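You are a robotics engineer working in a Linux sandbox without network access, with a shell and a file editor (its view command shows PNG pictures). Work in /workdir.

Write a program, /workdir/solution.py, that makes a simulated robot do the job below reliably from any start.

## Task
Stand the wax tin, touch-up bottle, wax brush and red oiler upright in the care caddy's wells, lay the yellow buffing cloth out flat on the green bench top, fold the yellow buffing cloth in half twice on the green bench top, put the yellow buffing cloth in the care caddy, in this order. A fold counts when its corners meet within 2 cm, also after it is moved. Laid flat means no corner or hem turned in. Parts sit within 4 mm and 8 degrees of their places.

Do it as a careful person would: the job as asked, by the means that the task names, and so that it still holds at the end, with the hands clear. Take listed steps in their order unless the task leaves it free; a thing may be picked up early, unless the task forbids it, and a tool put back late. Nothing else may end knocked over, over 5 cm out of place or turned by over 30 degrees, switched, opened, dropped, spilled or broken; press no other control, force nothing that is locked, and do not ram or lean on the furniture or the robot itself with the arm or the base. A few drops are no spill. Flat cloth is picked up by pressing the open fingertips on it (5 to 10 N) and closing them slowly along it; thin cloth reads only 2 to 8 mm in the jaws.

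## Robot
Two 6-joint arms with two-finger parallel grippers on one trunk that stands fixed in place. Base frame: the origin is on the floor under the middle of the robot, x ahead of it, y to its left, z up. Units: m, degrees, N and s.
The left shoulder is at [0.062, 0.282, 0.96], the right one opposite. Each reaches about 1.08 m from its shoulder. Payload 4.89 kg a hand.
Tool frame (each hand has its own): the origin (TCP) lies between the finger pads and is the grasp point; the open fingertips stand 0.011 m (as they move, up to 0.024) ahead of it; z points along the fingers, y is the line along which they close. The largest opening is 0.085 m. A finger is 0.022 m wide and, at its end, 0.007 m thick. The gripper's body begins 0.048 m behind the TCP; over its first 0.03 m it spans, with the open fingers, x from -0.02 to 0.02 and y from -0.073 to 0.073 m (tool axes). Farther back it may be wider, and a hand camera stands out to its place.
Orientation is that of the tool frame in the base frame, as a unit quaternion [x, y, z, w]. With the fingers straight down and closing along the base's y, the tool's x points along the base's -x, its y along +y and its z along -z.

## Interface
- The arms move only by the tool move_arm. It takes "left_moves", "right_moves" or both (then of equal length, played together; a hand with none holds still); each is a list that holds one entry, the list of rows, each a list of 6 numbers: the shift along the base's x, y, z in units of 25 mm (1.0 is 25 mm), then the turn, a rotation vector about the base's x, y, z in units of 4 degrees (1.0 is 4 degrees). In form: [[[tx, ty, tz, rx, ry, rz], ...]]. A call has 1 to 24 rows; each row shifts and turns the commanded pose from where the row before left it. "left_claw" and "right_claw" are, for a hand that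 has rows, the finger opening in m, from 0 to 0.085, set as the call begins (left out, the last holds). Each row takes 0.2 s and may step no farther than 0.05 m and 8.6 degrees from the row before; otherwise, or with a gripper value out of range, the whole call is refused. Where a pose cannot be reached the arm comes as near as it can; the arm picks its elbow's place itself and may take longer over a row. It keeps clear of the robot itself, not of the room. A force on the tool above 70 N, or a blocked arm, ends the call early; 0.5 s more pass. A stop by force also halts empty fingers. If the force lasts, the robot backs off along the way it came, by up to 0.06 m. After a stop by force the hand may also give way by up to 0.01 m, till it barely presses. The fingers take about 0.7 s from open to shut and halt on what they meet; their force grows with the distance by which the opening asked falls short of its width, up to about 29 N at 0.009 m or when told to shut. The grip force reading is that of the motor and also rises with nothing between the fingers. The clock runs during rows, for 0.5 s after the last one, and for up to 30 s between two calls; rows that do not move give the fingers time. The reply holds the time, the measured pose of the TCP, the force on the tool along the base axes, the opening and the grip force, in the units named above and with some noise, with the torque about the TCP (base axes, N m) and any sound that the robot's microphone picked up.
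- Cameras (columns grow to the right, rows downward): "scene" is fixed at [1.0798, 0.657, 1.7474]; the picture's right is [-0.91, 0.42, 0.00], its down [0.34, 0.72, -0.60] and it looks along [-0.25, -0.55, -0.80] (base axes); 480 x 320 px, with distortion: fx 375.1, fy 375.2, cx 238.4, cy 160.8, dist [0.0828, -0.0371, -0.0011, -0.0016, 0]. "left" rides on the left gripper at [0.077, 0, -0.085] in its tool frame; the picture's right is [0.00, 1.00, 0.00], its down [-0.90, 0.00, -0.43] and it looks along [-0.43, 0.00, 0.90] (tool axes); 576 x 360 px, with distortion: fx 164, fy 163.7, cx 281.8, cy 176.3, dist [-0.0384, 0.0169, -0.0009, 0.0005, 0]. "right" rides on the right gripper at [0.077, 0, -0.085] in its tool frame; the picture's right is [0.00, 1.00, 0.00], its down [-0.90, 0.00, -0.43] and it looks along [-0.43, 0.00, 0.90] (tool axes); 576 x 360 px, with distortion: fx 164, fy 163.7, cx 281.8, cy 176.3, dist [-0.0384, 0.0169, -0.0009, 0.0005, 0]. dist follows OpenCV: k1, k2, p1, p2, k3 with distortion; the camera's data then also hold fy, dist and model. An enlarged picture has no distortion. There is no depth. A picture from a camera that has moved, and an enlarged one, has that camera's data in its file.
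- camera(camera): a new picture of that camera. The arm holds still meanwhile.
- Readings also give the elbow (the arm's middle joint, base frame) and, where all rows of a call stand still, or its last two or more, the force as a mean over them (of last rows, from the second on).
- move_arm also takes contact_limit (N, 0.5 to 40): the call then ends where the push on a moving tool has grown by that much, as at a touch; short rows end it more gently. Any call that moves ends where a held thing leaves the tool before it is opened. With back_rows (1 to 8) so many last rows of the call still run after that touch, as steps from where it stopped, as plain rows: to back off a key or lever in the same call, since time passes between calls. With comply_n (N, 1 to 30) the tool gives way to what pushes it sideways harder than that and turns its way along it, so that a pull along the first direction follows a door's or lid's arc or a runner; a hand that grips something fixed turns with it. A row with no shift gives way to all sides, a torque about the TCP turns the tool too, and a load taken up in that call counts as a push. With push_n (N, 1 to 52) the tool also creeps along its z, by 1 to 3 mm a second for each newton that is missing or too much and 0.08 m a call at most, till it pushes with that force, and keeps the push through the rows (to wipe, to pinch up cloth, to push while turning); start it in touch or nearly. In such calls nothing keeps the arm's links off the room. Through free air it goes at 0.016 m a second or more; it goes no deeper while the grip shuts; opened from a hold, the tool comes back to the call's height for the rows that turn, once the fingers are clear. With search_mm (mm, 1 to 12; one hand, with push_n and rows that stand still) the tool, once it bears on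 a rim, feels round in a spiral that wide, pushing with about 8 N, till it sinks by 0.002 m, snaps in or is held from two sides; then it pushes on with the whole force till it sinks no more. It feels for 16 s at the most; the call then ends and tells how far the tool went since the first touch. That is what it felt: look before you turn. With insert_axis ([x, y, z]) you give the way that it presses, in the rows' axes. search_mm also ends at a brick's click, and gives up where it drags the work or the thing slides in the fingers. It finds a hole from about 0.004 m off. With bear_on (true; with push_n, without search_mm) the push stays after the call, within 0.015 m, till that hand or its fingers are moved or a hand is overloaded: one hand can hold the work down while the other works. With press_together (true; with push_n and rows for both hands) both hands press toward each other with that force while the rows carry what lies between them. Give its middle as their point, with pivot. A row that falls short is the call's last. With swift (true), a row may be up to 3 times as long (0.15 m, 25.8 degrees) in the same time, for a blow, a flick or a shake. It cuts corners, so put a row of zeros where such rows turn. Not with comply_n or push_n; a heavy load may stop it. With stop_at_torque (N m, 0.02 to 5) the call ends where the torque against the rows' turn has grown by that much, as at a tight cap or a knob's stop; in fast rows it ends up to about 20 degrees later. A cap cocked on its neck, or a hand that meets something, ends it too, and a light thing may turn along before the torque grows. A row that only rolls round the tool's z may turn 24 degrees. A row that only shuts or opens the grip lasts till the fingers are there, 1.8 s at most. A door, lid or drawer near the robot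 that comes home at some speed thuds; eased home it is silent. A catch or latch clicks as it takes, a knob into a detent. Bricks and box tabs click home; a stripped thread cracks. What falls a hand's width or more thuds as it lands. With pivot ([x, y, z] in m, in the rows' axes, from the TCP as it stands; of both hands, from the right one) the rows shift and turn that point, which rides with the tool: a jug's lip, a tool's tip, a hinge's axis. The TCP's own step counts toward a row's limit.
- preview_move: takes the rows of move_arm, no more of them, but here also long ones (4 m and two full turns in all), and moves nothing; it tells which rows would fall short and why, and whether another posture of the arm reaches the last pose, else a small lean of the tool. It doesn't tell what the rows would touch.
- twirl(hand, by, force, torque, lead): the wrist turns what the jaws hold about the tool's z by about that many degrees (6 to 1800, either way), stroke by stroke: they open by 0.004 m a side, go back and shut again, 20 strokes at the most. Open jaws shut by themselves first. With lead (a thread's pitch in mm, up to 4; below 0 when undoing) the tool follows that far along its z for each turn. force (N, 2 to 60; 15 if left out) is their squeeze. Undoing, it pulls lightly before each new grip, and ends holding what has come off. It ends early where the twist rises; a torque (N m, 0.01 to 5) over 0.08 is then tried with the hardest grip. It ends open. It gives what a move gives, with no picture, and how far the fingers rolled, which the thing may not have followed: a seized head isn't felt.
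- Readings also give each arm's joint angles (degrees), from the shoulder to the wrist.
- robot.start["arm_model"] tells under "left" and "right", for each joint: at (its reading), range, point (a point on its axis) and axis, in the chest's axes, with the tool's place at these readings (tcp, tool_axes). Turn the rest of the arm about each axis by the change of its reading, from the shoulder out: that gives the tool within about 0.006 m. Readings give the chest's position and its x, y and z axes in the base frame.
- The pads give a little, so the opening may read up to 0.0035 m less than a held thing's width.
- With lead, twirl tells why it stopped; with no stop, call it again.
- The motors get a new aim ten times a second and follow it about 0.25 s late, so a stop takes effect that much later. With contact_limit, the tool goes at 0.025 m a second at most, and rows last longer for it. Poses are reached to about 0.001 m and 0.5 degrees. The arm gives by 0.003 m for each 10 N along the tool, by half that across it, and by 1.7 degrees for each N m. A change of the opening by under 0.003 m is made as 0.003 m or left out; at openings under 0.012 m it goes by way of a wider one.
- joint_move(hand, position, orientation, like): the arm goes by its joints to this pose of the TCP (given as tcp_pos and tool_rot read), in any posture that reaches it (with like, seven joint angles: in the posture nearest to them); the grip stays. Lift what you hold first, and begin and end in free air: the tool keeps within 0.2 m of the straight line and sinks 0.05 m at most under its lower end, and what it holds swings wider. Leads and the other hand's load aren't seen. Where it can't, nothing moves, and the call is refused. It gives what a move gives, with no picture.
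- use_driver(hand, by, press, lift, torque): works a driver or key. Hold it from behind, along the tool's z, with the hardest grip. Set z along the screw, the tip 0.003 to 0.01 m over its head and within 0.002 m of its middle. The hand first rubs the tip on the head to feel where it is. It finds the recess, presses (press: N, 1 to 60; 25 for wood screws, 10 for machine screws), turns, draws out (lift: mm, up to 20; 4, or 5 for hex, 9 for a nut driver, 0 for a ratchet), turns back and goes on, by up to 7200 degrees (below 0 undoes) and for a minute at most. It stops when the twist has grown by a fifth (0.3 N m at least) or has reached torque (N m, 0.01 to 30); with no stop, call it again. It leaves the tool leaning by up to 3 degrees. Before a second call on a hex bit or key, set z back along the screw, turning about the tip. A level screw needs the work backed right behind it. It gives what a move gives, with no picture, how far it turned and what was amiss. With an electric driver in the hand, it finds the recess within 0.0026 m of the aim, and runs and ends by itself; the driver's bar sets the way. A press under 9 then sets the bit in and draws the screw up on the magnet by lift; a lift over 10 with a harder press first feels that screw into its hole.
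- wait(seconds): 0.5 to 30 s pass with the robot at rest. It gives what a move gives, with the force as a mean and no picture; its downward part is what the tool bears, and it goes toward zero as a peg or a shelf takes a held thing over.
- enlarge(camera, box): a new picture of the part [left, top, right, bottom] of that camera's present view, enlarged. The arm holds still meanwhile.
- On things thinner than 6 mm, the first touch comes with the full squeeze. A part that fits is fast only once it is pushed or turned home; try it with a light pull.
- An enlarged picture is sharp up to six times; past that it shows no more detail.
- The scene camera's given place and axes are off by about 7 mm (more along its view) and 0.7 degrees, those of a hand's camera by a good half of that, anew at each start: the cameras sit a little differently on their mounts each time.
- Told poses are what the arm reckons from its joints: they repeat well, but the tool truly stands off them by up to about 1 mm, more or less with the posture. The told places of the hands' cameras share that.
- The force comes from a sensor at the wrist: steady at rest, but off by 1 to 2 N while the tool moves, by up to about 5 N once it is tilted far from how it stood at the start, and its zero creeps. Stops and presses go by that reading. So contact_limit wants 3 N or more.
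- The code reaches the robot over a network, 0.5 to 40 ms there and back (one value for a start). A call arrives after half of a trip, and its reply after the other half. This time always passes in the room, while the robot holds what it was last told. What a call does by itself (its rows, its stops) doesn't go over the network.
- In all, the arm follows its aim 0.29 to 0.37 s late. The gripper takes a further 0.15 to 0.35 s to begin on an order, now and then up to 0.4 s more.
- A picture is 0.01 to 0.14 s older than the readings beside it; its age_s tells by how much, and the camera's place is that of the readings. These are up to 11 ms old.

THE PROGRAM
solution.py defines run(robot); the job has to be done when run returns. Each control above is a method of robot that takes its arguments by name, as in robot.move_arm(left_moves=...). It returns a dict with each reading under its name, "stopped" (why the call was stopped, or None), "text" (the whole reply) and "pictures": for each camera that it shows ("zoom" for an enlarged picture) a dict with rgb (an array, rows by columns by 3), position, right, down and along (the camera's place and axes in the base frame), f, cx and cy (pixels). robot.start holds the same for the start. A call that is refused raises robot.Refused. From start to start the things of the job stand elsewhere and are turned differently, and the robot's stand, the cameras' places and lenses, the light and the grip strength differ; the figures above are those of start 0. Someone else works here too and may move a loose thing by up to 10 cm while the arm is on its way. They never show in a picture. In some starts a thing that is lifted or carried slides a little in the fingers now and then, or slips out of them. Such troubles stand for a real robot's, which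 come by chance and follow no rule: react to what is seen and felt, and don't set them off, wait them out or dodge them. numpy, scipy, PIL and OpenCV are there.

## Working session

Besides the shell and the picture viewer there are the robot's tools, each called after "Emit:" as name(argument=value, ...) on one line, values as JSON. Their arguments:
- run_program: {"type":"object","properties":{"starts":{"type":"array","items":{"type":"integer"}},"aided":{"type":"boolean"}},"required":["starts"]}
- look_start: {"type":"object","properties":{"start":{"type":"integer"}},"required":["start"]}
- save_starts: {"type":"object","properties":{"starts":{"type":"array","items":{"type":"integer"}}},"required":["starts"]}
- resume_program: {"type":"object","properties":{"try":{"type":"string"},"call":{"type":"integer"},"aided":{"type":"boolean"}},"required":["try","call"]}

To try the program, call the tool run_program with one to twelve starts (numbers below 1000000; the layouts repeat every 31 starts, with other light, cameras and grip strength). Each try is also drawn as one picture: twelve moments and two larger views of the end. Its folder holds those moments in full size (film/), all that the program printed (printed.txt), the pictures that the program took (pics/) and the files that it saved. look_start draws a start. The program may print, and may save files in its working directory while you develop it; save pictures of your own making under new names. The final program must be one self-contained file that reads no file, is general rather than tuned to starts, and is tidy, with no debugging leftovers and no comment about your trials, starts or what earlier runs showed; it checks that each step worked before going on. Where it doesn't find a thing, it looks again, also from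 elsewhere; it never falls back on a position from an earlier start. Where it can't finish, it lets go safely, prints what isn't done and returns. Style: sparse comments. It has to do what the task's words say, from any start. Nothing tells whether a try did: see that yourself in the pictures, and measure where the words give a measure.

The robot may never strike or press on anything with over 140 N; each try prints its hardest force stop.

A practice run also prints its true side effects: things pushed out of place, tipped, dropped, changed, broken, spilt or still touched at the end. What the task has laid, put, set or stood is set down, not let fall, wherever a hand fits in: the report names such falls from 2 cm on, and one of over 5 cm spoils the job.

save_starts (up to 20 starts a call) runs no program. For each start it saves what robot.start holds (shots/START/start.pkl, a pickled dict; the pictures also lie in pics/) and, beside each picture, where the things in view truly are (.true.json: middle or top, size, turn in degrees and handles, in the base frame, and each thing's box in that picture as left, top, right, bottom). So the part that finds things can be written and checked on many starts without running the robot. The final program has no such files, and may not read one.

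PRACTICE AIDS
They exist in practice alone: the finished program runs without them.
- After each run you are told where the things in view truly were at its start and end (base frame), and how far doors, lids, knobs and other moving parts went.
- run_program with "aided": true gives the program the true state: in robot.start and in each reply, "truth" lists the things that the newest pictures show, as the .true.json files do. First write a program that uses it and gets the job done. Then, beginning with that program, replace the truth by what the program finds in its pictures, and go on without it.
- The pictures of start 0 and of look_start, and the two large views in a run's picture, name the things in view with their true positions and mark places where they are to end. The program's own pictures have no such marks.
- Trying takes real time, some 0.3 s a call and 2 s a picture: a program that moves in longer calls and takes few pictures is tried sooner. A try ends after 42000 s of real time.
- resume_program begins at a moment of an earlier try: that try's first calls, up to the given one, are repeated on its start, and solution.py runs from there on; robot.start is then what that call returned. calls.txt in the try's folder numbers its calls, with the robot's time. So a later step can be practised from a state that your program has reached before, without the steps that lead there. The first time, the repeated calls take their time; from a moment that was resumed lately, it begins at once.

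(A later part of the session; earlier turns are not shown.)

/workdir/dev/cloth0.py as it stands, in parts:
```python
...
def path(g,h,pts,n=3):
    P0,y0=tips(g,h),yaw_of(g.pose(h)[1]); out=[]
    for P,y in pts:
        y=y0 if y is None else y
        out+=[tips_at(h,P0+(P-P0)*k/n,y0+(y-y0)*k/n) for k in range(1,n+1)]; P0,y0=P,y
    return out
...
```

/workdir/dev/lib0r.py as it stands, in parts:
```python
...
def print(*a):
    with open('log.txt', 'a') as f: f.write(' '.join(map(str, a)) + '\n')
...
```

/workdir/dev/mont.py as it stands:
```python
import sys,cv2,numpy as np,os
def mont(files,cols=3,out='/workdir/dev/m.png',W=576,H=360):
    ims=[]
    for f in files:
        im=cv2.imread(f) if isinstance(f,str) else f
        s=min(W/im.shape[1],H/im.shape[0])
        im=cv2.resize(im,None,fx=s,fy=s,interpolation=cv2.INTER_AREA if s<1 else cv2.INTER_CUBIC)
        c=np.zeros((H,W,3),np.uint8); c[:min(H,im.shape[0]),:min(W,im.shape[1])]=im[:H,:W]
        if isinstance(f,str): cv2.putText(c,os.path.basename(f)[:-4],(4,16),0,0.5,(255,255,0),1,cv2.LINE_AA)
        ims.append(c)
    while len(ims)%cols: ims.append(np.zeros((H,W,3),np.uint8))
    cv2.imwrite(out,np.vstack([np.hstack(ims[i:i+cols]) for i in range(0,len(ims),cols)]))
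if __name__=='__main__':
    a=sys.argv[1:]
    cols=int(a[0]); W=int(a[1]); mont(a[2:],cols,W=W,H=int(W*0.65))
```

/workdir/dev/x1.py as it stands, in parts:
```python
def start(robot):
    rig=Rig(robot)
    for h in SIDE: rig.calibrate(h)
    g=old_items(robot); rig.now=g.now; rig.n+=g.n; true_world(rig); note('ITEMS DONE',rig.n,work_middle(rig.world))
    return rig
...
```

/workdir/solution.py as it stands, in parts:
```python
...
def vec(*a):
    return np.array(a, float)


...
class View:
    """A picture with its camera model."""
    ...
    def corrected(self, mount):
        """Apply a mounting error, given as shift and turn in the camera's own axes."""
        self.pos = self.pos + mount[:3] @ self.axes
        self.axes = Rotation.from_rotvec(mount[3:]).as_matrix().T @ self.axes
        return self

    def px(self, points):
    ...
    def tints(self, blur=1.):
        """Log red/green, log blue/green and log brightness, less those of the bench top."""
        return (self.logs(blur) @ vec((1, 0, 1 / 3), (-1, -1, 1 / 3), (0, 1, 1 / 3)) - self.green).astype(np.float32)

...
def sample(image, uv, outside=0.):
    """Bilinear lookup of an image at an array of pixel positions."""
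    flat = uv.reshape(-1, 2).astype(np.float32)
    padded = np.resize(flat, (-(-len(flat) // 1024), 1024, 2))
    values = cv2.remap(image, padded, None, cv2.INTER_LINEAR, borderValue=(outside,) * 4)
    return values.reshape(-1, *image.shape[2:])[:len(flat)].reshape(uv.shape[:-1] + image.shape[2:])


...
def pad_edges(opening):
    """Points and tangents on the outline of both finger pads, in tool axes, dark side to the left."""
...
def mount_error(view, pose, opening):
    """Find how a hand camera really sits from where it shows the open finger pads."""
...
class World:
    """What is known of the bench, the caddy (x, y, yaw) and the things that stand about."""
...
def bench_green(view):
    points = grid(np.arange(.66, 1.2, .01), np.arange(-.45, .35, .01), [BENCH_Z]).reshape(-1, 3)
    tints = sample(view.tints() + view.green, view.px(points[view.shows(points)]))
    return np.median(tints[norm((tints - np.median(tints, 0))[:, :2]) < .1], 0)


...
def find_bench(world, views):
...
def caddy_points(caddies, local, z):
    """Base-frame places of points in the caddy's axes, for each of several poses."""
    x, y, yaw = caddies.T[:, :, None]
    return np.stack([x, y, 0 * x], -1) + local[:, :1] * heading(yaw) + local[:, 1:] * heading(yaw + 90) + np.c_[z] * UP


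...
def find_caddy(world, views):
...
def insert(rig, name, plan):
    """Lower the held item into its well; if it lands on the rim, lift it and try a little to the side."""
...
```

```bash
cd /workdir; python3 dev/mont.py 2 900 runs/057_start233/pics/00[56]_zoom.png runs/057_start233/pics/01[01]_zoom.png; cat src/c_view.py; cat dev/sv.py; cat runs/057_start233/pics/005_zoom.json
```

```text
# ---------------------------------------------------------------- pictures

COLOURS = {
    'green': ((0, 0, -.1), (.09, .09, .9)),
    'wood': ((.35, -.03, .4), (.07, .07, .9)),
    'yellow': ((.42, -.68, 0), (.13, .25, .9)),
    'red': ((1.15, 0, -.4), (.4, .12, .9)),
    'white': ((.23, .13, .5), (.09, .07, .7)),
    'navy': ((.03, .36, -.5), (.12, .13, .7)),
    'lid': ((.53, -.06, -.2), (.07, .06, .7)),
    'brown': ((.53, -.18, -.65), (.16, .08, .7)),
    'gold': ((.38, -.78, -.4), (.22, .3, .7)),
    'tan': ((.35, -.12, .3), (.06, .06, .9)),
}


class View:
    """A picture with its camera model."""

    def __init__(self, data, green=0.):
        self.rgb, self.green, self.hidden = data['rgb'], green, False
        self.pos = np.array(data['position'], float)
        self.axes = np.array([data['right'], data['down'], data['along']], float)
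        self.focal = vec(data['f'], data.get('fy', data['f']))
        self.centre = vec(data['cx'], data['cy'])
        self.dist = np.array(data.get('dist', np.zeros(5)), float)
        self.size = np.array(self.rgb.shape[1::-1])

    def corrected(self, mount):
        """Apply a mounting error, given as shift and turn in the camera's own axes."""
        self.pos = self.pos + mount[:3] @ self.axes
        self.axes = Rotation.from_rotvec(mount[3:]).as_matrix().T @ self.axes
        return self

    def px(self, points):
        c = (points - self.pos) @ self.axes.T
        depth = np.maximum(c[..., 2], 1e-3)
        x, y = np.clip(c[..., 0] / depth, -3, 3), np.clip(c[..., 1] / depth, -3, 3)
        k1, k2, p1, p2, _ = self.dist
        rr = np.minimum(x * x + y * y, 2 * ((self.size / self.focal / 2) ** 2).sum())
        gain = 1 + rr * (k1 + rr * k2)
        uv = np.stack([x * gain + 2 * p1 * x * y + p2 * (rr + 2 * x * x),
                       y * gain + 2 * p2 * x * y + p1 * (rr + 2 * y * y)], -1)
        return np.where(c[..., 2:] > 1e-3, uv * self.focal + self.centre, -1e4)

    def ray(self, uv):
        K = np.array([[self.focal[0], 0, self.centre[0]], [0, self.focal[1], self.centre[1]], [0, 0, 1]])
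        xy = cv2.undistortPoints(np.asarray(uv, float).reshape(-1, 1, 2), K, self.dist)[:, 0]
        return unit(np.c_[xy, np.ones(len(xy))] @ self.axes)

    def on(self, uv, z):
        d = self.ray(uv)
        return self.pos + d * (z - self.pos[2]) / np.minimum(d[:, 2:], -0.05)

    def logs(self, blur=1.):
        return np.log(cv2.GaussianBlur(self.rgb.astype(np.float32), (0, 0), blur) + 4)

    def tints(self, blur=1.):
        """Log red/green, log blue/green and log brightness, less those of the bench top."""
        return (self.logs(blur) @ vec((1, 0, 1 / 3), (-1, -1, 1 / 3), (0, 1, 1 / 3)) - self.green).astype(np.float32)

    def match(self, colour):
        mean, spread = COLOURS[colour]
        return np.exp(-.5 * (((self.tints() - mean) / spread) ** 2).sum(-1)).astype(np.float32)

    def shows(self, points):
        uv = self.px(points)
        return np.all((uv > 1) & (uv < self.size - 2), -1)


def sample(image, uv, outside=0.):
    """Bilinear lookup of an image at an array of pixel positions."""
    flat = uv.reshape(-1, 2).astype(np.float32)
    padded = np.resize(flat, (-(-len(flat) // 1024), 1024, 2))
    values = cv2.remap(image, padded, None, cv2.INTER_LINEAR, borderValue=(outside,) * 4)
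    return values.reshape(-1, *image.shape[2:])[:len(flat)].reshape(uv.shape[:-1] + image.shape[2:])


def segment(a, b, n):
    return np.asarray(a) + np.linspace(0.1, 0.9, n)[:, None] * (np.asarray(b) - a)


def image_normals(view, points, tangents):
    t = unit(view.px(points + 1e-4 * tangents) - view.px(points))
    return np.stack([t[:, 1], -t[:, 0]], -1)


def pad_edges(opening):
    """Points and tangents on the outline of both finger pads, in tool axes, dark side to the left."""
    y, z = opening / 2, tip(opening)
    x = .0095
    corners = np.array([(x, y + .0065, z - .004), (x, y + .0065, z), (x, y, z), (-x, y, z), (-x, y, z - .035)])
    points, tangents = [], []
    for s in (1, -1):
        for a, b, n in zip(corners * (1, s, 1), corners[1:] * (1, s, 1), (2, 12, 16, 12)):
            points.append(segment(a, b, n))
            tangents.append(np.tile(unit(b - a) * s, (n, 1)))
    return np.vstack(points), np.vstack(tangents)


def mount_error(view, pose, opening):
    """Find how a hand camera really sits from where it shows the open finger pads."""
    p, R = pose
    points, tangents = pad_edges(opening)
    points = p + points @ R.T
    normals = image_normals(view, points, tangents @ R.T)
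    pixel = view.focal[0] / 164

    def contrast(shifts, roll, grey, width):
        moved = view.pos + (points - view.pos - shifts[..., None, :] @ view.axes) @ turn(view.axes[2], roll)
        uv = view.px(moved)
        step = sample(grey, uv - normals * width) - sample(grey, uv + normals * width)
        return np.clip(step, -.2, .8).mean(-1)

    shifts = grid(*[span(.009, .00075)] * 3).reshape(-1, 3)
    start = shifts[np.argmax(contrast(shifts, 0, view.logs(.7 * pixel).mean(2), 1.5 * pixel))]
    grey = cv2.GaussianBlur(view.rgb.astype(np.float32).mean(2), (0, 0), .8)
    grey /= 2 * np.median(grey)
    best = minimize(lambda x: .002 * x[3] ** 2 - contrast(x[:3] / 1000, x[3], grey, 1.), np.r_[start * 1000, 0],
                    method='Powell', options=dict(xtol=.02, ftol=1e-4))
    return np.r_[best.x[:3] / 1000, 0, 0, np.radians(best.x[3])]
import sys,glob; sys.path.insert(0,'/workdir/dev')
import cv2, numpy as np
from mont import mont
def zoom_at(r,call):
    r='/workdir/runs/'+r; en=[int(l.split()[0]) for l in open(r+'/calls.txt') if l[0].isdigit() and l.split()[-1]=='enlarge']
    Z=sorted(glob.glob(r+'/pics/*_zoom.png'),key=lambda f:int(f.split('/')[-1].split('_')[0])); en=en[-len(Z):]
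    return [(n,f) for n,f in zip(en,Z) if n>=call]
def crop(f,tag,S=310):
    im=cv2.imread(f); h=cv2.cvtColor(im,cv2.COLOR_BGR2HSV); m=((h[...,0]>18)&(h[...,0]<34)&(h[...,1]>120)&(h[...,2]>80)).astype(np.uint8)
    c=max(cv2.findContours(m,0,1)[0],key=cv2.contourArea,default=None)
    if c is not None:
        x,y,w,hh=cv2.boundingRect(c); im=im[max(y-15,0):y+hh+15,max(x-15,0):x+w+15]
    s=S/max(im.shape[:2]); im=cv2.resize(im,None,fx=s,fy=s,interpolation=cv2.INTER_CUBIC); im=cv2.addWeighted(im,2.,cv2.GaussianBlur(im,(0,0),8),-1.1,0)
    cv2.putText(im,tag,(4,18),0,.5,(255,0,0),2); return im
if __name__=='__main__':
    ims=[]
    for a in sys.argv[1:]:
        r,step,k,idx=a.split(':'); r=r.replace('_','_start'); call=int([l.split()[2] for l in open('/workdir/runs/%s/log.txt'%r) if l.startswith('STEP '+step)][int(k)])
        Z=zoom_at(r,call); ims+=[crop(Z[int(i)][1],'%s@%d'%(r[-3:],Z[int(i)][0])) for i in idx.split(',')]
    mont(ims+[0*ims[0]]*(-len(ims)%6),6,W=310,H=310)
{"position": [0.6723, -0.2404, 1.1289], "right": [0.0001, 1.0, 0.0028], "down": [0.8334, -0.0017, 0.5525], "along": [0.5525, 0.0023, -0.8334], "f": 200.0, "cx": 298.4, "cy": 253.2, "age_s": 0.04}
```

View /workdir/dev/m.png

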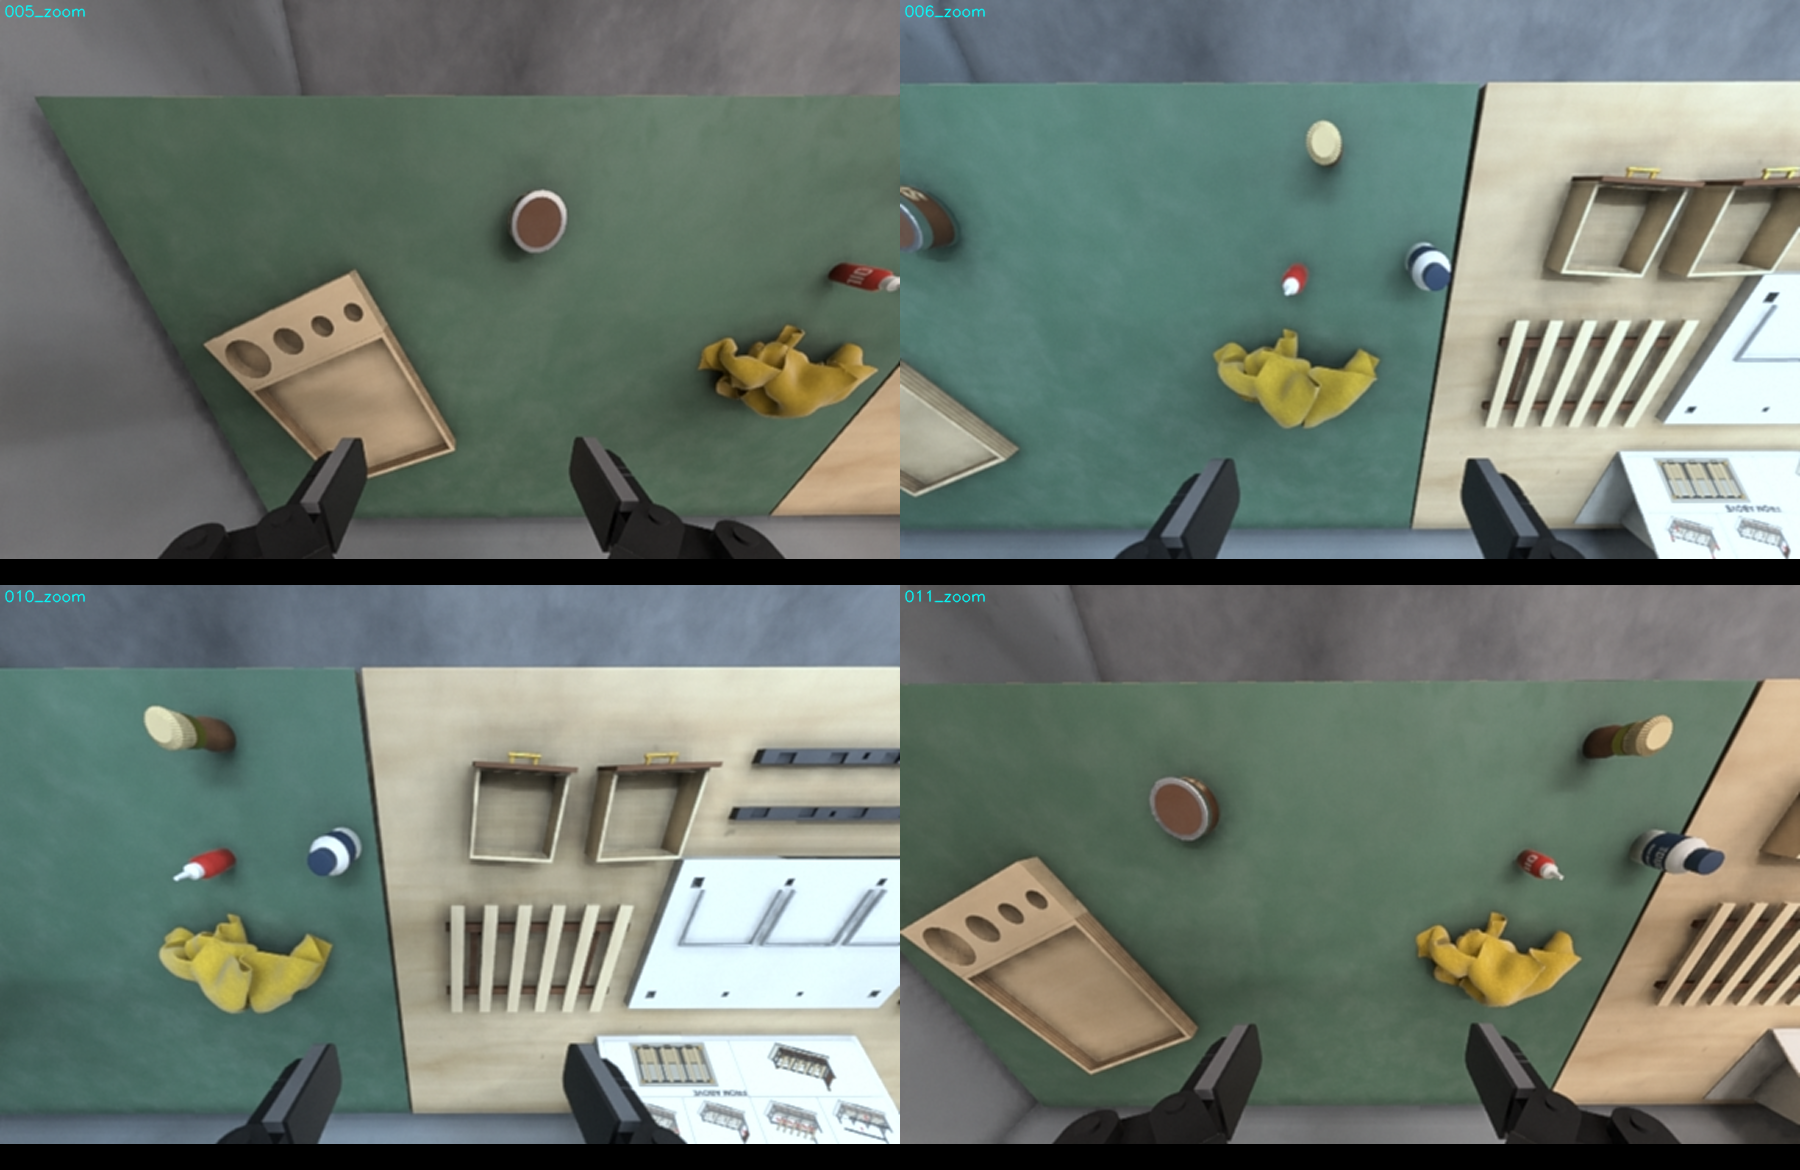

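```bash
cd /workdir; cat src/a_base.py; cat src/d_rig.py
```

```text
"""Fill the care caddy: stand four items in its wells, then spread, fold and stow the cloth."""
from collections import namedtuple
from contextlib import suppress
from copy import copy
from itertools import product

import cv2
import numpy as np
from scipy.ndimage import gaussian_filter1d, minimum_filter1d
from scipy.optimize import least_squares, minimize
from scipy.spatial.transform import Rotation

BENCH_Z = 0.74
RIM_Z, FLOOR_Z = BENCH_Z + 0.026, BENCH_Z + 0.006
UP = np.array([0., 0., 1.])
SIDE = {'left': 1, 'right': -1}
OTHER = {'left': 'right', 'right': 'left'}


class Trouble(Exception):
    """A step did not go as planned."""


class Hemmed(Trouble):
    """There is no room to take an item."""


# ---------------------------------------------------------------- geometry

def vec(*a):
    return np.array(a, float)


def norm(v):
    return np.linalg.norm(v, axis=-1)


def unit(v):
    return v / (norm(v)[..., None] + 1e-12)


def heading(deg):
    a = np.radians(deg)
    return np.stack([np.cos(a), np.sin(a), 0 * a], -1)


def azimuth(v):
    return float(np.degrees(np.arctan2(v[1], v[0])))


def angle(a, b):
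    return np.degrees(np.arccos(np.clip((unit(a) * unit(b)).sum(-1), -1, 1)))


def wrap(a, period=360.):
    return (a + period / 2) % period - period / 2


def turn(axis, deg):
    return Rotation.from_rotvec(unit(axis) * np.radians(deg)).as_matrix()


def above(p, height):
    return vec(p[0], p[1], BENCH_Z + height)


def grid(*axes):
    return np.stack(np.meshgrid(*axes, indexing='ij'), -1)


def span(reach, step):
    n = int(round(reach / step))
    return np.arange(-n, n + 1) * step


def cube(centre, *half):
    return centre + grid(*[(-h, h) for h in half]).reshape(-1, len(half))


def tool(yaw=0., lean=0., toward=None):
    """Fingers down with the camera behind heading yaw, then leant to point toward a heading."""
    toward = yaw if toward is None else toward
    return turn(heading(toward - 90), lean) @ turn(UP, yaw) @ np.diag([-1., 1., -1.])


# ---------------------------------------------------------------- the room and the robot

BENCH_SIZE = (.65, 1.04)
CADDY_HALF = vec(.112, .15)
WELL_ROW, TRAY_ROW, TRAY_HALF = .11, -.038, .106
Item = namedtuple('Item', 'radius height well bore grips')
ITEMS = {
    'wax tin': Item(.028, .041, -.0747, .029, (.025,)),
    'touch-up bottle': Item(.018, .086, -.0075, .019, (.030, .042)),
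    'wax brush': Item(.013, .083, .0451, .0142, (.027, .044)),
    'red oiler': Item(.011, .084, .0911, .012, (.027, .036)),
}


def in_caddy(caddy, u, w, z):
    return vec(caddy[0], caddy[1], z) + u * heading(caddy[2]) + w * heading(caddy[2] + 90)


class World:
    """What is known of the bench, the caddy (x, y, yaw) and the things that stand about."""

    def __init__(self):
        self.front, self.back, self.right, self.left = .5, 1.2, -.6, .6
        self.caddy = None
        self.feet, self.axes, self.posts, self.seated = {}, {}, {}, set()
        self.surveys = 0

    def raster(self, step, heights):
        return grid(np.arange(self.front, self.back, step), np.arange(self.right, self.left + .04, step), heights)

    def place(self, name, foot, axis=UP):
        radius, height = ITEMS[name][:2]
        self.feet[name], self.axes[name] = foot, axis
        self.posts[name] = [(x, y, radius, z + radius * norm(axis[:2]))
                            for x, y, z in foot + np.linspace(0, height, 5)[:, None] * axis]

    def place_caddy(self, caddy):
        self.caddy = caddy
        for name in self.seated:
            self.place(name, well(self, name))

    def caddy_local(self, points):
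        return (points - in_caddy(self.caddy, 0, 0, 0)) @ heading(self.caddy[2] + vec(0, 90)).T

    def caddy_distance(self, points):
        return (np.abs(self.caddy_local(points)) - CADDY_HALF).max(-1)

    def tray_distance(self, points):
        return np.abs(self.caddy_local(points) - (0, TRAY_ROW)).max(-1) - TRAY_HALF

    def standing(self, skip=()):
        """Rows of x, y, radius and top for all that stands about."""
        return np.array([(9, 9, 0, 0)] + [post for name, posts in self.posts.items() if name not in skip for post in posts])

    def clearance(self, balls, skip=()):
        """Least distance of the balls from the room; fingertips may touch the bench."""
        P, r = balls[:, :3], balls[:, 3]
        finger = r < .01

        def solid(sideways, top):
            over = P[:, 2] - top
            return np.where((sideways > 0) & (over > 0), np.hypot(sideways, over), np.maximum(sideways, over))

        beside = self.front - P[:, 0]
        distances = [P[:, 1] - self.right + .02, self.back - P[:, 0], solid(beside, BENCH_Z - .02 * finger),
                     solid(np.maximum(beside, self.left + .07 - P[:, 1]), BENCH_Z + .07)]
        if self.caddy is not None and 'caddy' not in skip:
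            distances.append(solid(np.maximum(self.caddy_distance(P), -self.tray_distance(P)), RIM_Z - .008 * finger))
        posts = self.standing(skip)
        distances.append(solid(norm(P[:, :2] - posts[:, None, :2]) - posts[:, 2:3], posts[:, 3:]).min(0))
        return (np.array(distances) - r).min()


def well(world, name):
    return in_caddy(world.caddy, ITEMS[name].well, WELL_ROW, FLOOR_Z)


def tray_middle(world):
    return in_caddy(world.caddy, 0, TRAY_ROW, FLOOR_Z)


def distance_to_posts(world, points, name):
    posts = world.standing([name])
    return (norm(points[..., None, :2] - posts[:, :2]) - posts[:, 2]).min(-1)


class Rig:
    """The robot, with every path checked before it is run and every arrival after."""

    def __init__(self, robot):
        self.robot, self.now = robot, robot.start
        self.world = World()
        self.mount = {name: np.zeros(6) for name in ('scene', 'left', 'right')}
        self.green = dict.fromkeys(self.mount, 0.)
        self.lens = robot.start['pictures']

    def call(self, control, **arguments):
        try:
            reply = getattr(self.robot, control)(**arguments)
        except self.robot.Refused as refusal:
            raise Trouble(f'{control} was refused: {refusal}')
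        if 'left_tcp_pos' in reply:
            self.now = reply
        trace(self, control, reply)  #DEV
        return reply

    def pose(self, hand):
        return np.array(self.now[hand + '_tcp_pos']), Rotation.from_quat(self.now[hand + '_tool_rot']).as_matrix()

    def width(self, hand):
        return self.now[hand + '_grip_width']

    def tips(self, hand):
        p, R = self.pose(hand)
        return p + tip(self.width(hand)) * R[:, 2]

    def yaw(self, hand):
        return attitude(hand, self.pose(hand))[0]

    def room(self, hand, pose):
        """How far an open hand at a pose, and its arm, would be from the other arm."""
        other = OTHER[hand]
        return gap(arm_balls(hand, pose, .07), arm_balls(other, self.pose(other), self.width(other)))

    def track(self, paths, speed, starts=None):
        """Cut the legs of the hands' paths into rows that the robot accepts."""
        track = {hand: [starts[hand] if starts else self.pose(hand)] for hand in paths}
        for leg in range(max(map(len, paths.values()))):
            goals = {hand: path[min(leg, len(path) - 1)] for hand, path in paths.items()}
            steps = 1
            while True:
                poses = {hand: [track[hand][-1]] + blend(hand, track[hand][-1], goals[hand], steps) for hand in paths}
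                rows = np.vstack([self.rows(p) for p in poses.values()])
                excess = max(norm(rows[:, :3]).max() * .125 / speed, norm(rows[:, 3:]).max() / 2.1)
                if excess <= 1 and (steps > 1 or excess < .9):
                    break
                steps = max(steps + 1, int(steps * excess))
            for hand in paths:
                track[hand] += poses[hand][1:]
        return track

    @staticmethod
    def rows(poses):
        return np.array([np.r_[(q - p) / .025, Rotation.from_matrix(Q @ R.T).as_rotvec(degrees=True) / 4]
                         for (p, R), (q, Q) in zip(poses, poses[1:])])

    def fault(self, track, claw=None, skip=()):
        """Why a track must not be run, or None. It may start closer to things than it may come."""
        opening = {hand: max(self.width(hand), (claw or {}).get(hand, 0)) for hand in SIDE}
        balls = {hand: arm_balls(hand, self.pose(hand), opening[hand]) for hand in SIDE}
        least_gap = min(.012, gap(*balls.values()) - .003)
        least = {hand: min(.001, self.world.clearance(balls[hand], skip) - .002) for hand in track}
        for poses in list(zip(*track.values()))[1:]:
            for hand, pose in zip(track, poses):
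                if not reachable(hand, pose, 4, 4):
                    return f'the {hand} hand would leave its reach at {pose[0].round(2)}'
                balls[hand] = arm_balls(hand, pose, opening[hand])
                if self.world.clearance(balls[hand], skip) < least[hand]:
                    return f'the {hand} arm would touch something at {pose[0].round(2)}'
            if gap(*balls.values()) < least_gap:
                return f'the arms would meet at {poses[0][0].round(2)}'

    def move(self, paths, speed=.24, claw=None, rest=0, skip=(), touch=None, **options):
        """Run paths (lists of poses). With touch, stop at that force and tell whether it came."""
        track = self.track(paths, speed)
        fault = self.fault(track, claw, skip)
        if fault:
            raise Trouble(fault)
        rows = {hand: self.rows(poses).tolist() + [[0.] * 6] * rest for hand, poses in track.items()}
        options.update({hand + '_claw': min(float(opening), .085) for hand, opening in (claw or {}).items()})
        if touch:
            options['contact_limit'] = touch
        for first in range(0, len(next(iter(rows.values()))), 24):
            moves = {hand + '_moves': [rows[hand][first:first + 24]] for hand in rows}
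            stopped = self.call('move_arm', **moves, **options)['stopped']
            if stopped and touch and 'left the tool' not in stopped and 'passed its limit' not in stopped:
                return True
            if stopped:
                raise Trouble(stopped)
            for hand, poses in track.items():
                p, R = poses[min(first + 24, len(poses) - 1)]
                if norm(self.pose(hand)[0] - p) > .012 or np.trace(self.pose(hand)[1] @ R.T) < 2.99:
                    raise Trouble(f'the {hand} hand did not arrive')
        return False

    def reach(self, hand, pose, opening):
        """Bring an empty hand to a pose, by a detour if the other arm is in the way."""
        away = unit((pose[0] - self.pose(OTHER[hand])[0]) * (1, 1, 0))
        home = unit((shoulder(hand) - pose[0]) * (1, 1, 0))
        paths = [[pose]] + [[shifted(pose, far * way + .03 * UP), pose]
                            for far in (.1, .2, .3) for way in (unit(away + home), away, home)]
        claw = {hand: opening}
        path = next((path for path in paths if not self.fault(self.track({hand: path}, .24), claw)), paths[0])
        self.move({hand: path}, claw=claw)

    def still(self, claw, rows=2, **options):
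        """Set the fingers while the hands stay where they are."""
        for hand, opening in claw.items():
            options.update({hand + '_moves': [[[0.] * 6] * rows], hand + '_claw': min(float(opening), .085)})
        return self.call('move_arm', **options)

    def rise(self, hands, height, **options):
        """Draw the fingertips straight up to a height over the bench."""
        paths = {}
        for hand in hands:
            goal = above(self.tips(hand), height)
            if goal[2] > self.tips(hand)[2] + .004:
                pose = shifted(self.pose(hand), goal - self.tips(hand))
                paths[hand] = [pose if reachable(hand, pose, 9, 2) else pointing(hand, goal, self.yaw(hand))]
        if paths:
            self.move(paths, **options)

    def picture(self, camera, points=None):
        """A picture of the whole view, or enlarged to the given points."""
        if points is None:
            return View(self.call('camera', camera=camera)['pictures'][camera], self.green[camera]).corrected(self.mount[camera])
        whole = View(self.lens[camera])
        if camera != 'scene':
            p, R = self.pose(camera)
            whole.pos, whole.axes = p + R @ (.077, 0, -.085), vec((0, 1, 0), (-.903, 0, -.43), (-.43, 0, .903)) @ R.T
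        uv = whole.corrected(self.mount[camera]).px(points)
        low = np.clip(np.floor(uv.min(0)), 0, whole.size - 24)
        high = np.clip(np.ceil(uv.max(0)), low + 24, whole.size)
        reply = self.call('enlarge', camera=camera, box=[int(n) for n in (*low, *high)])
        return View(reply['pictures']['zoom'], self.green[camera]).corrected(self.mount[camera])

    def calibrate(self, hand):
        p, R = self.pose(hand)
        view = self.picture(hand, p + cube(vec(0, 0, -.006), .026, .062, .02) @ R.T)
        self.mount[hand] = mount_error(view, (p, R), min(self.width(hand), .085))
        note('mount', hand, (self.mount[hand] * 1000).round(1))  #DEV

    def give_way(self, hand):
        """Draw a hand aside if it is close to the other arm."""
        if self.room(hand, self.pose(hand)) < .02:
            poses = [shifted(self.pose(hand), .05 * heading(course) + .02 * UP) for course in range(0, 360, 30)]
            free = [pose for pose in poses if not self.fault(self.track({hand: [pose]}, .1))]
            if free:
                self.move({hand: [max(free, key=lambda pose: self.room(hand, pose))]}, .1)

    def park(self, *hands):
        self.give_way(hands[0])
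        self.rise(hands, .14)
        for hand in hands:
            pose = pointing(hand, vec(.47, .56, 1.02) if hand == 'left' else vec(.52, -.36, 1.02), 0)
            if norm(self.pose(hand)[0] - pose[0]) > .01 or self.width(hand) < .08:
                self.reach(hand, pose, .085)
```

```bash
cd /workdir; cat > dev/r233.py <<'E'
import sys,json,glob; sys.path.insert(0,'/workdir')
import numpy as np, cv2
import solution as S
d='/workdir/runs/057_start233/pics/'
def load(n,kind='zoom'):
    j=json.load(open(d+'%03d_%s.json'%(n,kind))); j['rgb']=cv2.imread(d+'%03d_%s.png'%(n,kind))[...,::-1].copy(); return j
mount={}
for n,hand in ((1,'left'),(2,'right')):
    v=S.View(load(n)); 
    R=(np.linalg.inv(S.vec((0, 1, 0), (-.903, 0, -.43), (-.43, 0, .903)))@v.axes).T
    p=v.pos-R@(.077,0,-.085)
    mount[hand]=S.mount_error(v,(p,R),.085); print(hand,p,(mount[hand]*1000).round(1))
for ns in ((5,6,10,11),(15,16,19,20),(24,25,29,30)):
    views=[S.View(load(n)).corrected(mount[h]) for n,h in zip(ns,('right','left','left','right'))]
    for v in views: v.green=S.bench_green(v); print(v.green.round(2),end=' ')
    w=S.World()
    print(S.find_bench(w,views),w.front,w.left)
    fc=S.fit_caddy
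    def f(view,c,focus=None):
        r=fc(view,c,focus); print('   ',c.round(3),r); return r
    S.fit_caddy=f
    print(S.find_caddy(w,views))
    S.fit_caddy=fc
    true=S.vec(.932,-.419,113)
    for v in views:
        print('  true', fc(v,true), S.sample(v.tints(),v.px(S.caddy_points(true[None],S.vec((0,.14),(0,0),(.03,.08)),S.RIM_Z)[0])).round(2).tolist())
E
python3 dev/r233.py
```

```text
left [0.61802971 0.19808576 1.00585495] [ 0.7 -1.6 -3.8  0.   0.   2.8]
right [ 0.70579773 -0.39667807  1.00141315] [-0.6  2.8 -9.7  0.   0.   4.7]
[-0.2  -0.17  4.53] [-0.36 -0.07  4.67] [-0.36 -0.07  4.59] [-0.21 -0.18  4.55] True 0.5920000000000001 0.3940000000000006
    [  0.927  -0.411 114.   ] (array([  0.9287,  -0.4191, 112.84  ]), np.float64(0.4548132330756498))
    [  0.927  -0.411 294.   ] (array([  0.9293,  -0.4187, 292.48  ]), np.float64(0.2122800836530593))
True
  true (array([  0.9287,  -0.419 , 112.84  ]), np.float64(0.4546592482083795)) [[0.3499999940395355, -0.03999999910593033, 0.5099999904632568], [0.3400000035762787, -0.03999999910593033, 0.3400000035762787], [0.3499999940395355, -0.03999999910593033, 0.47999998927116394]]
  true (array([  0.9237,  -0.4184, 112.52  ]), np.float64(0.4407471355743339)) [[0.0, 0.0, 0.0], [0.0, 0.0, 0.0], [0.0, 0.0, 0.0]]
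  true (array([  0.9122,  -0.4388, 105.08  ]), np.float64(0.0)) [[0.0, 0.0, 0.0], [0.0, 0.0, 0.0], [0.0, 0.0, 0.0]]
  true (array([  0.9283,  -0.4161, 112.84  ]), np.float64(0.4839969430014119)) [[0.3499999940395355, -0.029999999329447746, 0.5199999809265137], [0.3499999940395355, -0.029999999329447746, 0.4300000071525574], [0.3499999940395355, -0.03999999910593033, 0.4699999988079071]]
[-0.2  -0.17  4.53] [-0.35 -0.07  4.67] [-0.36 -0.07  4.61] [-0.21 -0.18  4.46] True 0.5910000000000002 0.3940000000000006
    [  0.931  -0.416 114.   ] (array([  0.9293,  -0.4197, 112.68  ]), np.float64(0.4824320297754872))
    [  0.931  -0.416 294.   ] (array([  0.9298,  -0.4193, 292.52  ]), np.float64(0.21510722567191706))
True
  true (array([  0.9295,  -0.4198, 112.6   ]), np.float64(0.4824249442366455)) [[0.3400000035762787, -0.03999999910593033, 0.5600000023841858], [0.3400000035762787, -0.029999999329447746, 0.47999998927116394], [0.3499999940395355, -0.029999999329447746, 0.5699999928474426]]
  true (array([  0.9235,  -0.4188, 112.6   ]), np.float64(0.42192678128735983)) [[0.0, 0.0, 0.0], [0.0, 0.0, 0.0], [0.0, 0.0, 0.0]]
  true (array([  0.9247,  -0.4192, 114.08  ]), np.float64(0.5709860004991443)) [[0.0, 0.0, 0.0], [0.0, 0.0, 0.0], [0.0, 0.0, 0.0]]
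  true (array([  0.9289,  -0.4173, 112.76  ]), np.float64(0.5025705012348322)) [[0.3499999940395355, -0.029999999329447746, 0.5199999809265137], [0.3499999940395355, -0.03999999910593033, 0.3700000047683716], [0.36000001430511475, -0.03999999910593033, 0.49000000953674316]]
[-0.2  -0.17  4.5 ] [-0.35 -0.07  4.65] [-0.36 -0.07  4.51] [-0.21 -0.18  4.46] True 0.5920000000000001 0.3940000000000006
    [  0.927  -0.411 114.   ] (array([  0.9293,  -0.4189, 112.92  ]), np.float64(0.4635505789080596))
    [  0.927  -0.411 294.   ] (array([  0.9293,  -0.4185, 292.76  ]), np.float64(0.2491057251960105))
True
  true (array([  0.9293,  -0.4188, 112.92  ]), np.float64(0.4631414622817321)) [[0.3499999940395355, -0.029999999329447746, 0.5699999928474426], [0.3400000035762787, -0.029999999329447746, 0.44999998807907104], [0.3499999940395355, -0.03999999910593033, 0.5600000023841858]]
  true (array([  0.9241,  -0.418 , 112.68  ]), np.float64(0.478924164881103)) [[0.0, 0.0, 0.0], [0.0, 0.0, 0.0], [0.0, 0.0, 0.0]]
  true (array([  0.9122,  -0.4388, 105.08  ]), np.float64(0.0)) [[0.0, 0.0, 0.0], [0.0, 0.0, 0.0], [0.0, 0.0, 0.0]]
  true (array([  0.9289,  -0.4165, 112.76  ]), np.float64(0.4999339878051237)) [[0.3499999940395355, -0.029999999329447746, 0.550000011920929], [0.3499999940395355, -0.029999999329447746, 0.44999998807907104], [0.3499999940395355, -0.029999999329447746, 0.5299999713897705]]
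```

Emit:
save_starts(starts=[233])

```text
shots/233: start.pkl, pics/000_scene.true.json, pics/000_right.true.json, pics/000_left.true.json
```

```bash
cd /workdir; cat > dev/r233b.py <<'E'
import sys,json,glob,pickle; sys.path.insert(0,'/workdir')
import numpy as np, cv2
import solution as S
from scipy.spatial.transform import Rotation
d='/workdir/runs/057_start233/pics/'
st=pickle.load(open('/workdir/shots/233/start.pkl','rb'))
def load(n,kind='zoom'):
    j=json.load(open(d+'%03d_%s.json'%(n,kind))); j['rgb']=cv2.imread(d+'%03d_%s.png'%(n,kind))[...,::-1].copy(); return j
rng=np.random.default_rng(0)
for n,hand in ((1,'left'),(2,'right')):
    p=np.array(st[hand+'_tcp_pos']); R=Rotation.from_quat(st[hand+'_tool_rot']).as_matrix(); print(p,st[hand+'_grip_width'])
    for k in range(12):
        v=S.View(load(n)); 
        m=S.mount_error(v,(p+rng.normal(0,1e-4*(k>0),3),R),min(.085,st[hand+'_grip_width'])); print(hand,(m*1000).round(1))
E
python3 dev/r233b.py; python3 dev/mont.py 2 900 runs/057_start233/pics/00[12]_zoom.png
```

```text
[0.6191 0.1981 1.0063] 0.0852
left [ 0.7 -0.4 -3.7  0.   0.   3.9]
left [ 0.5 -0.4 -3.8  0.   0.   2. ]
left [ 0.8 -0.3 -3.6  0.   0.   4.6]
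left [ 0.5 -0.5 -3.8  0.   0.   1.6]
left [ 0.6 -0.7 -3.7  0.   0.   2.2]
left [ 0.6 -0.5 -3.7  0.   0.   3.8]
left [ 0.7 -0.3 -3.8  0.   0.   2.4]
left [ 0.6 -0.3 -3.7  0.   0.   3.9]
left [ 0.5 -0.3 -3.6  0.   0.   0.1]
left [ 0.6 -0.5 -3.8  0.   0.   2.4]
left [ 0.5 -0.5 -3.7  0.   0.   0.7]
left [ 0.7 -0.3 -3.7  0.   0.   3.8]
[ 0.704  -0.3958  1.0063] 0.0852
right [6.4 7.6 4.  0.  0.  6.9]
right [ 6.1  7.1  2.7  0.   0.  14.2]
right [6.5 7.8 4.  0.  0.  7.5]
right [6.5 7.7 3.7 0.  0.  6.4]
right [6.5 7.8 3.9 0.  0.  6.7]
right [6.4 7.5 3.8 0.  0.  7.9]
right [6.4 7.5 3.8 0.  0.  7.3]
right [6.2 7.6 3.9 0.  0.  6.6]
right [6.2 7.7 3.7 0.  0.  6.6]
right [6.4 7.6 3.9 0.  0.  8.2]
right [6.5 7.8 3.9 0.  0.  6.9]
right [6.4 7.5 3.7 0.  0.  6.8]
```

View /workdir/dev/m.png

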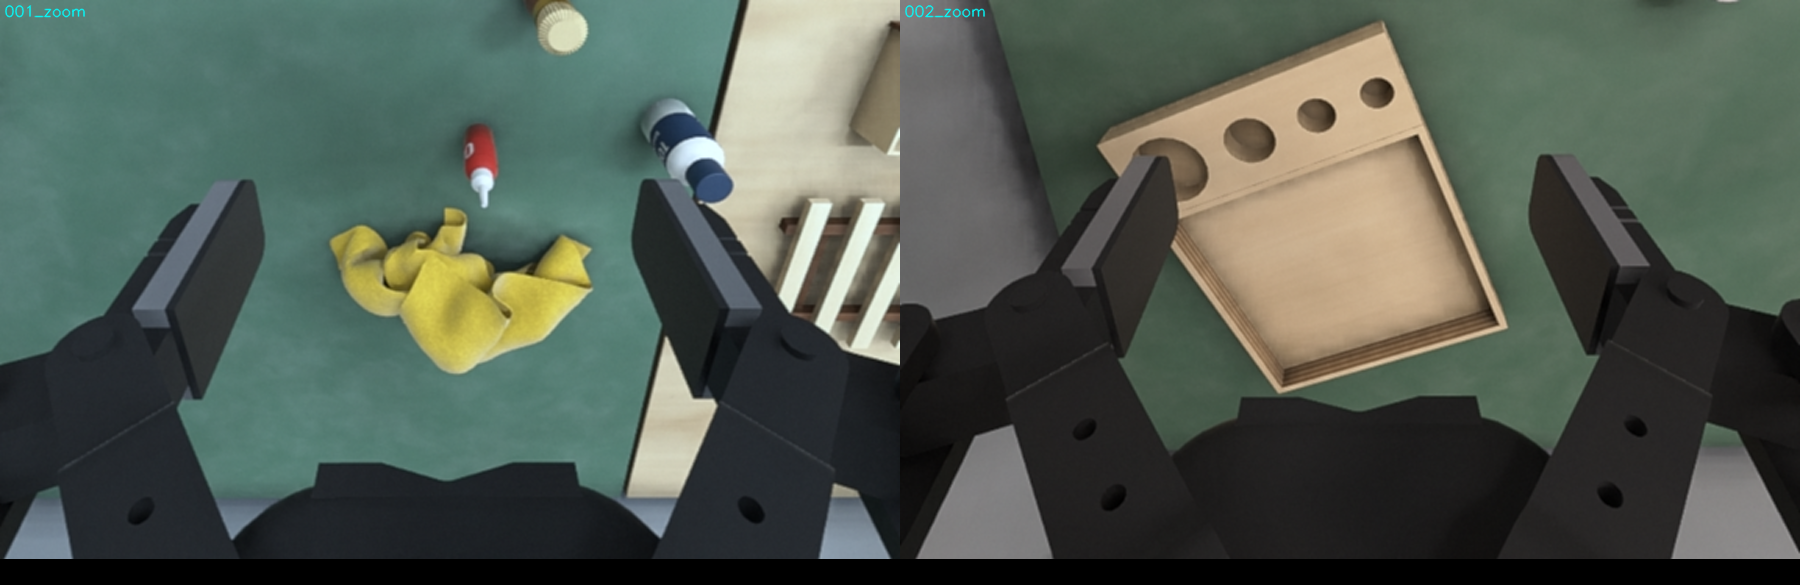

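```bash
cd /workdir; grep -h '^mount' runs/*/log.txt | sort -u | python3 -c "
import sys,re,numpy as np
M=np.array([[float(x) for x in re.findall(r'-?\d+\.\d*',l)] for l in sys.stdin]); print(len(M),M.std(0).round(1),M.min(0),M.max(0),M.mean(0).round(1))"
cat > dev/r233c.py <<'E'
import sys,json,glob,pickle; sys.path.insert(0,'/workdir')
import numpy as np, cv2
import solution as S
from scipy.spatial.transform import Rotation
d='/workdir/runs/057_start233/pics/'
st=pickle.load(open('/workdir/shots/233/start.pkl','rb'))
def load(n,kind='zoom'):
    j=json.load(open(d+'%03d_%s.json'%(n,kind))); j['rgb']=cv2.imread(d+'%03d_%s.png'%(n,kind))[...,::-1].copy(); return j
hand='right'
p=np.array(st[hand+'_tcp_pos']); R=Rotation.from_quat(st[hand+'_tool_rot']).as_matrix()
im=cv2.resize(load(2)['rgb'][...,::-1],None,fx=2,fy=2)
pts=p+S.pad_edges(.085)[0]@R.T
for m,c in (((6.4,7.6,4,0,0,6.9),(0,0,255)),((.3,3.3,-14.9,0,0,4.7),(0,255,0))):
    for u,v in S.View(load(2)).corrected(np.array(m)/1000).px(pts): cv2.circle(im,(int(2*u+1),int(2*v+1)),2,c,-1)
cv2.imwrite('dev/m.png',im)
E
python3 dev/r233c.py
```

```text
Traceback (most recent call last):
  File "<string>", line 3, in <module>
    M=np.array([[float(x) for x in re.findall(r'-?\d+\.\d*',l)] for l in sys.stdin]); print(len(M),M.std(0).round(1),M.min(0),M.max(0),M.mean(0).round(1))
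ValueError: setting an array element with a sequence. The requested array has an inhomogeneous shape after 1 dimensions. The detected shape was (233,) + inhomogeneous part.
```

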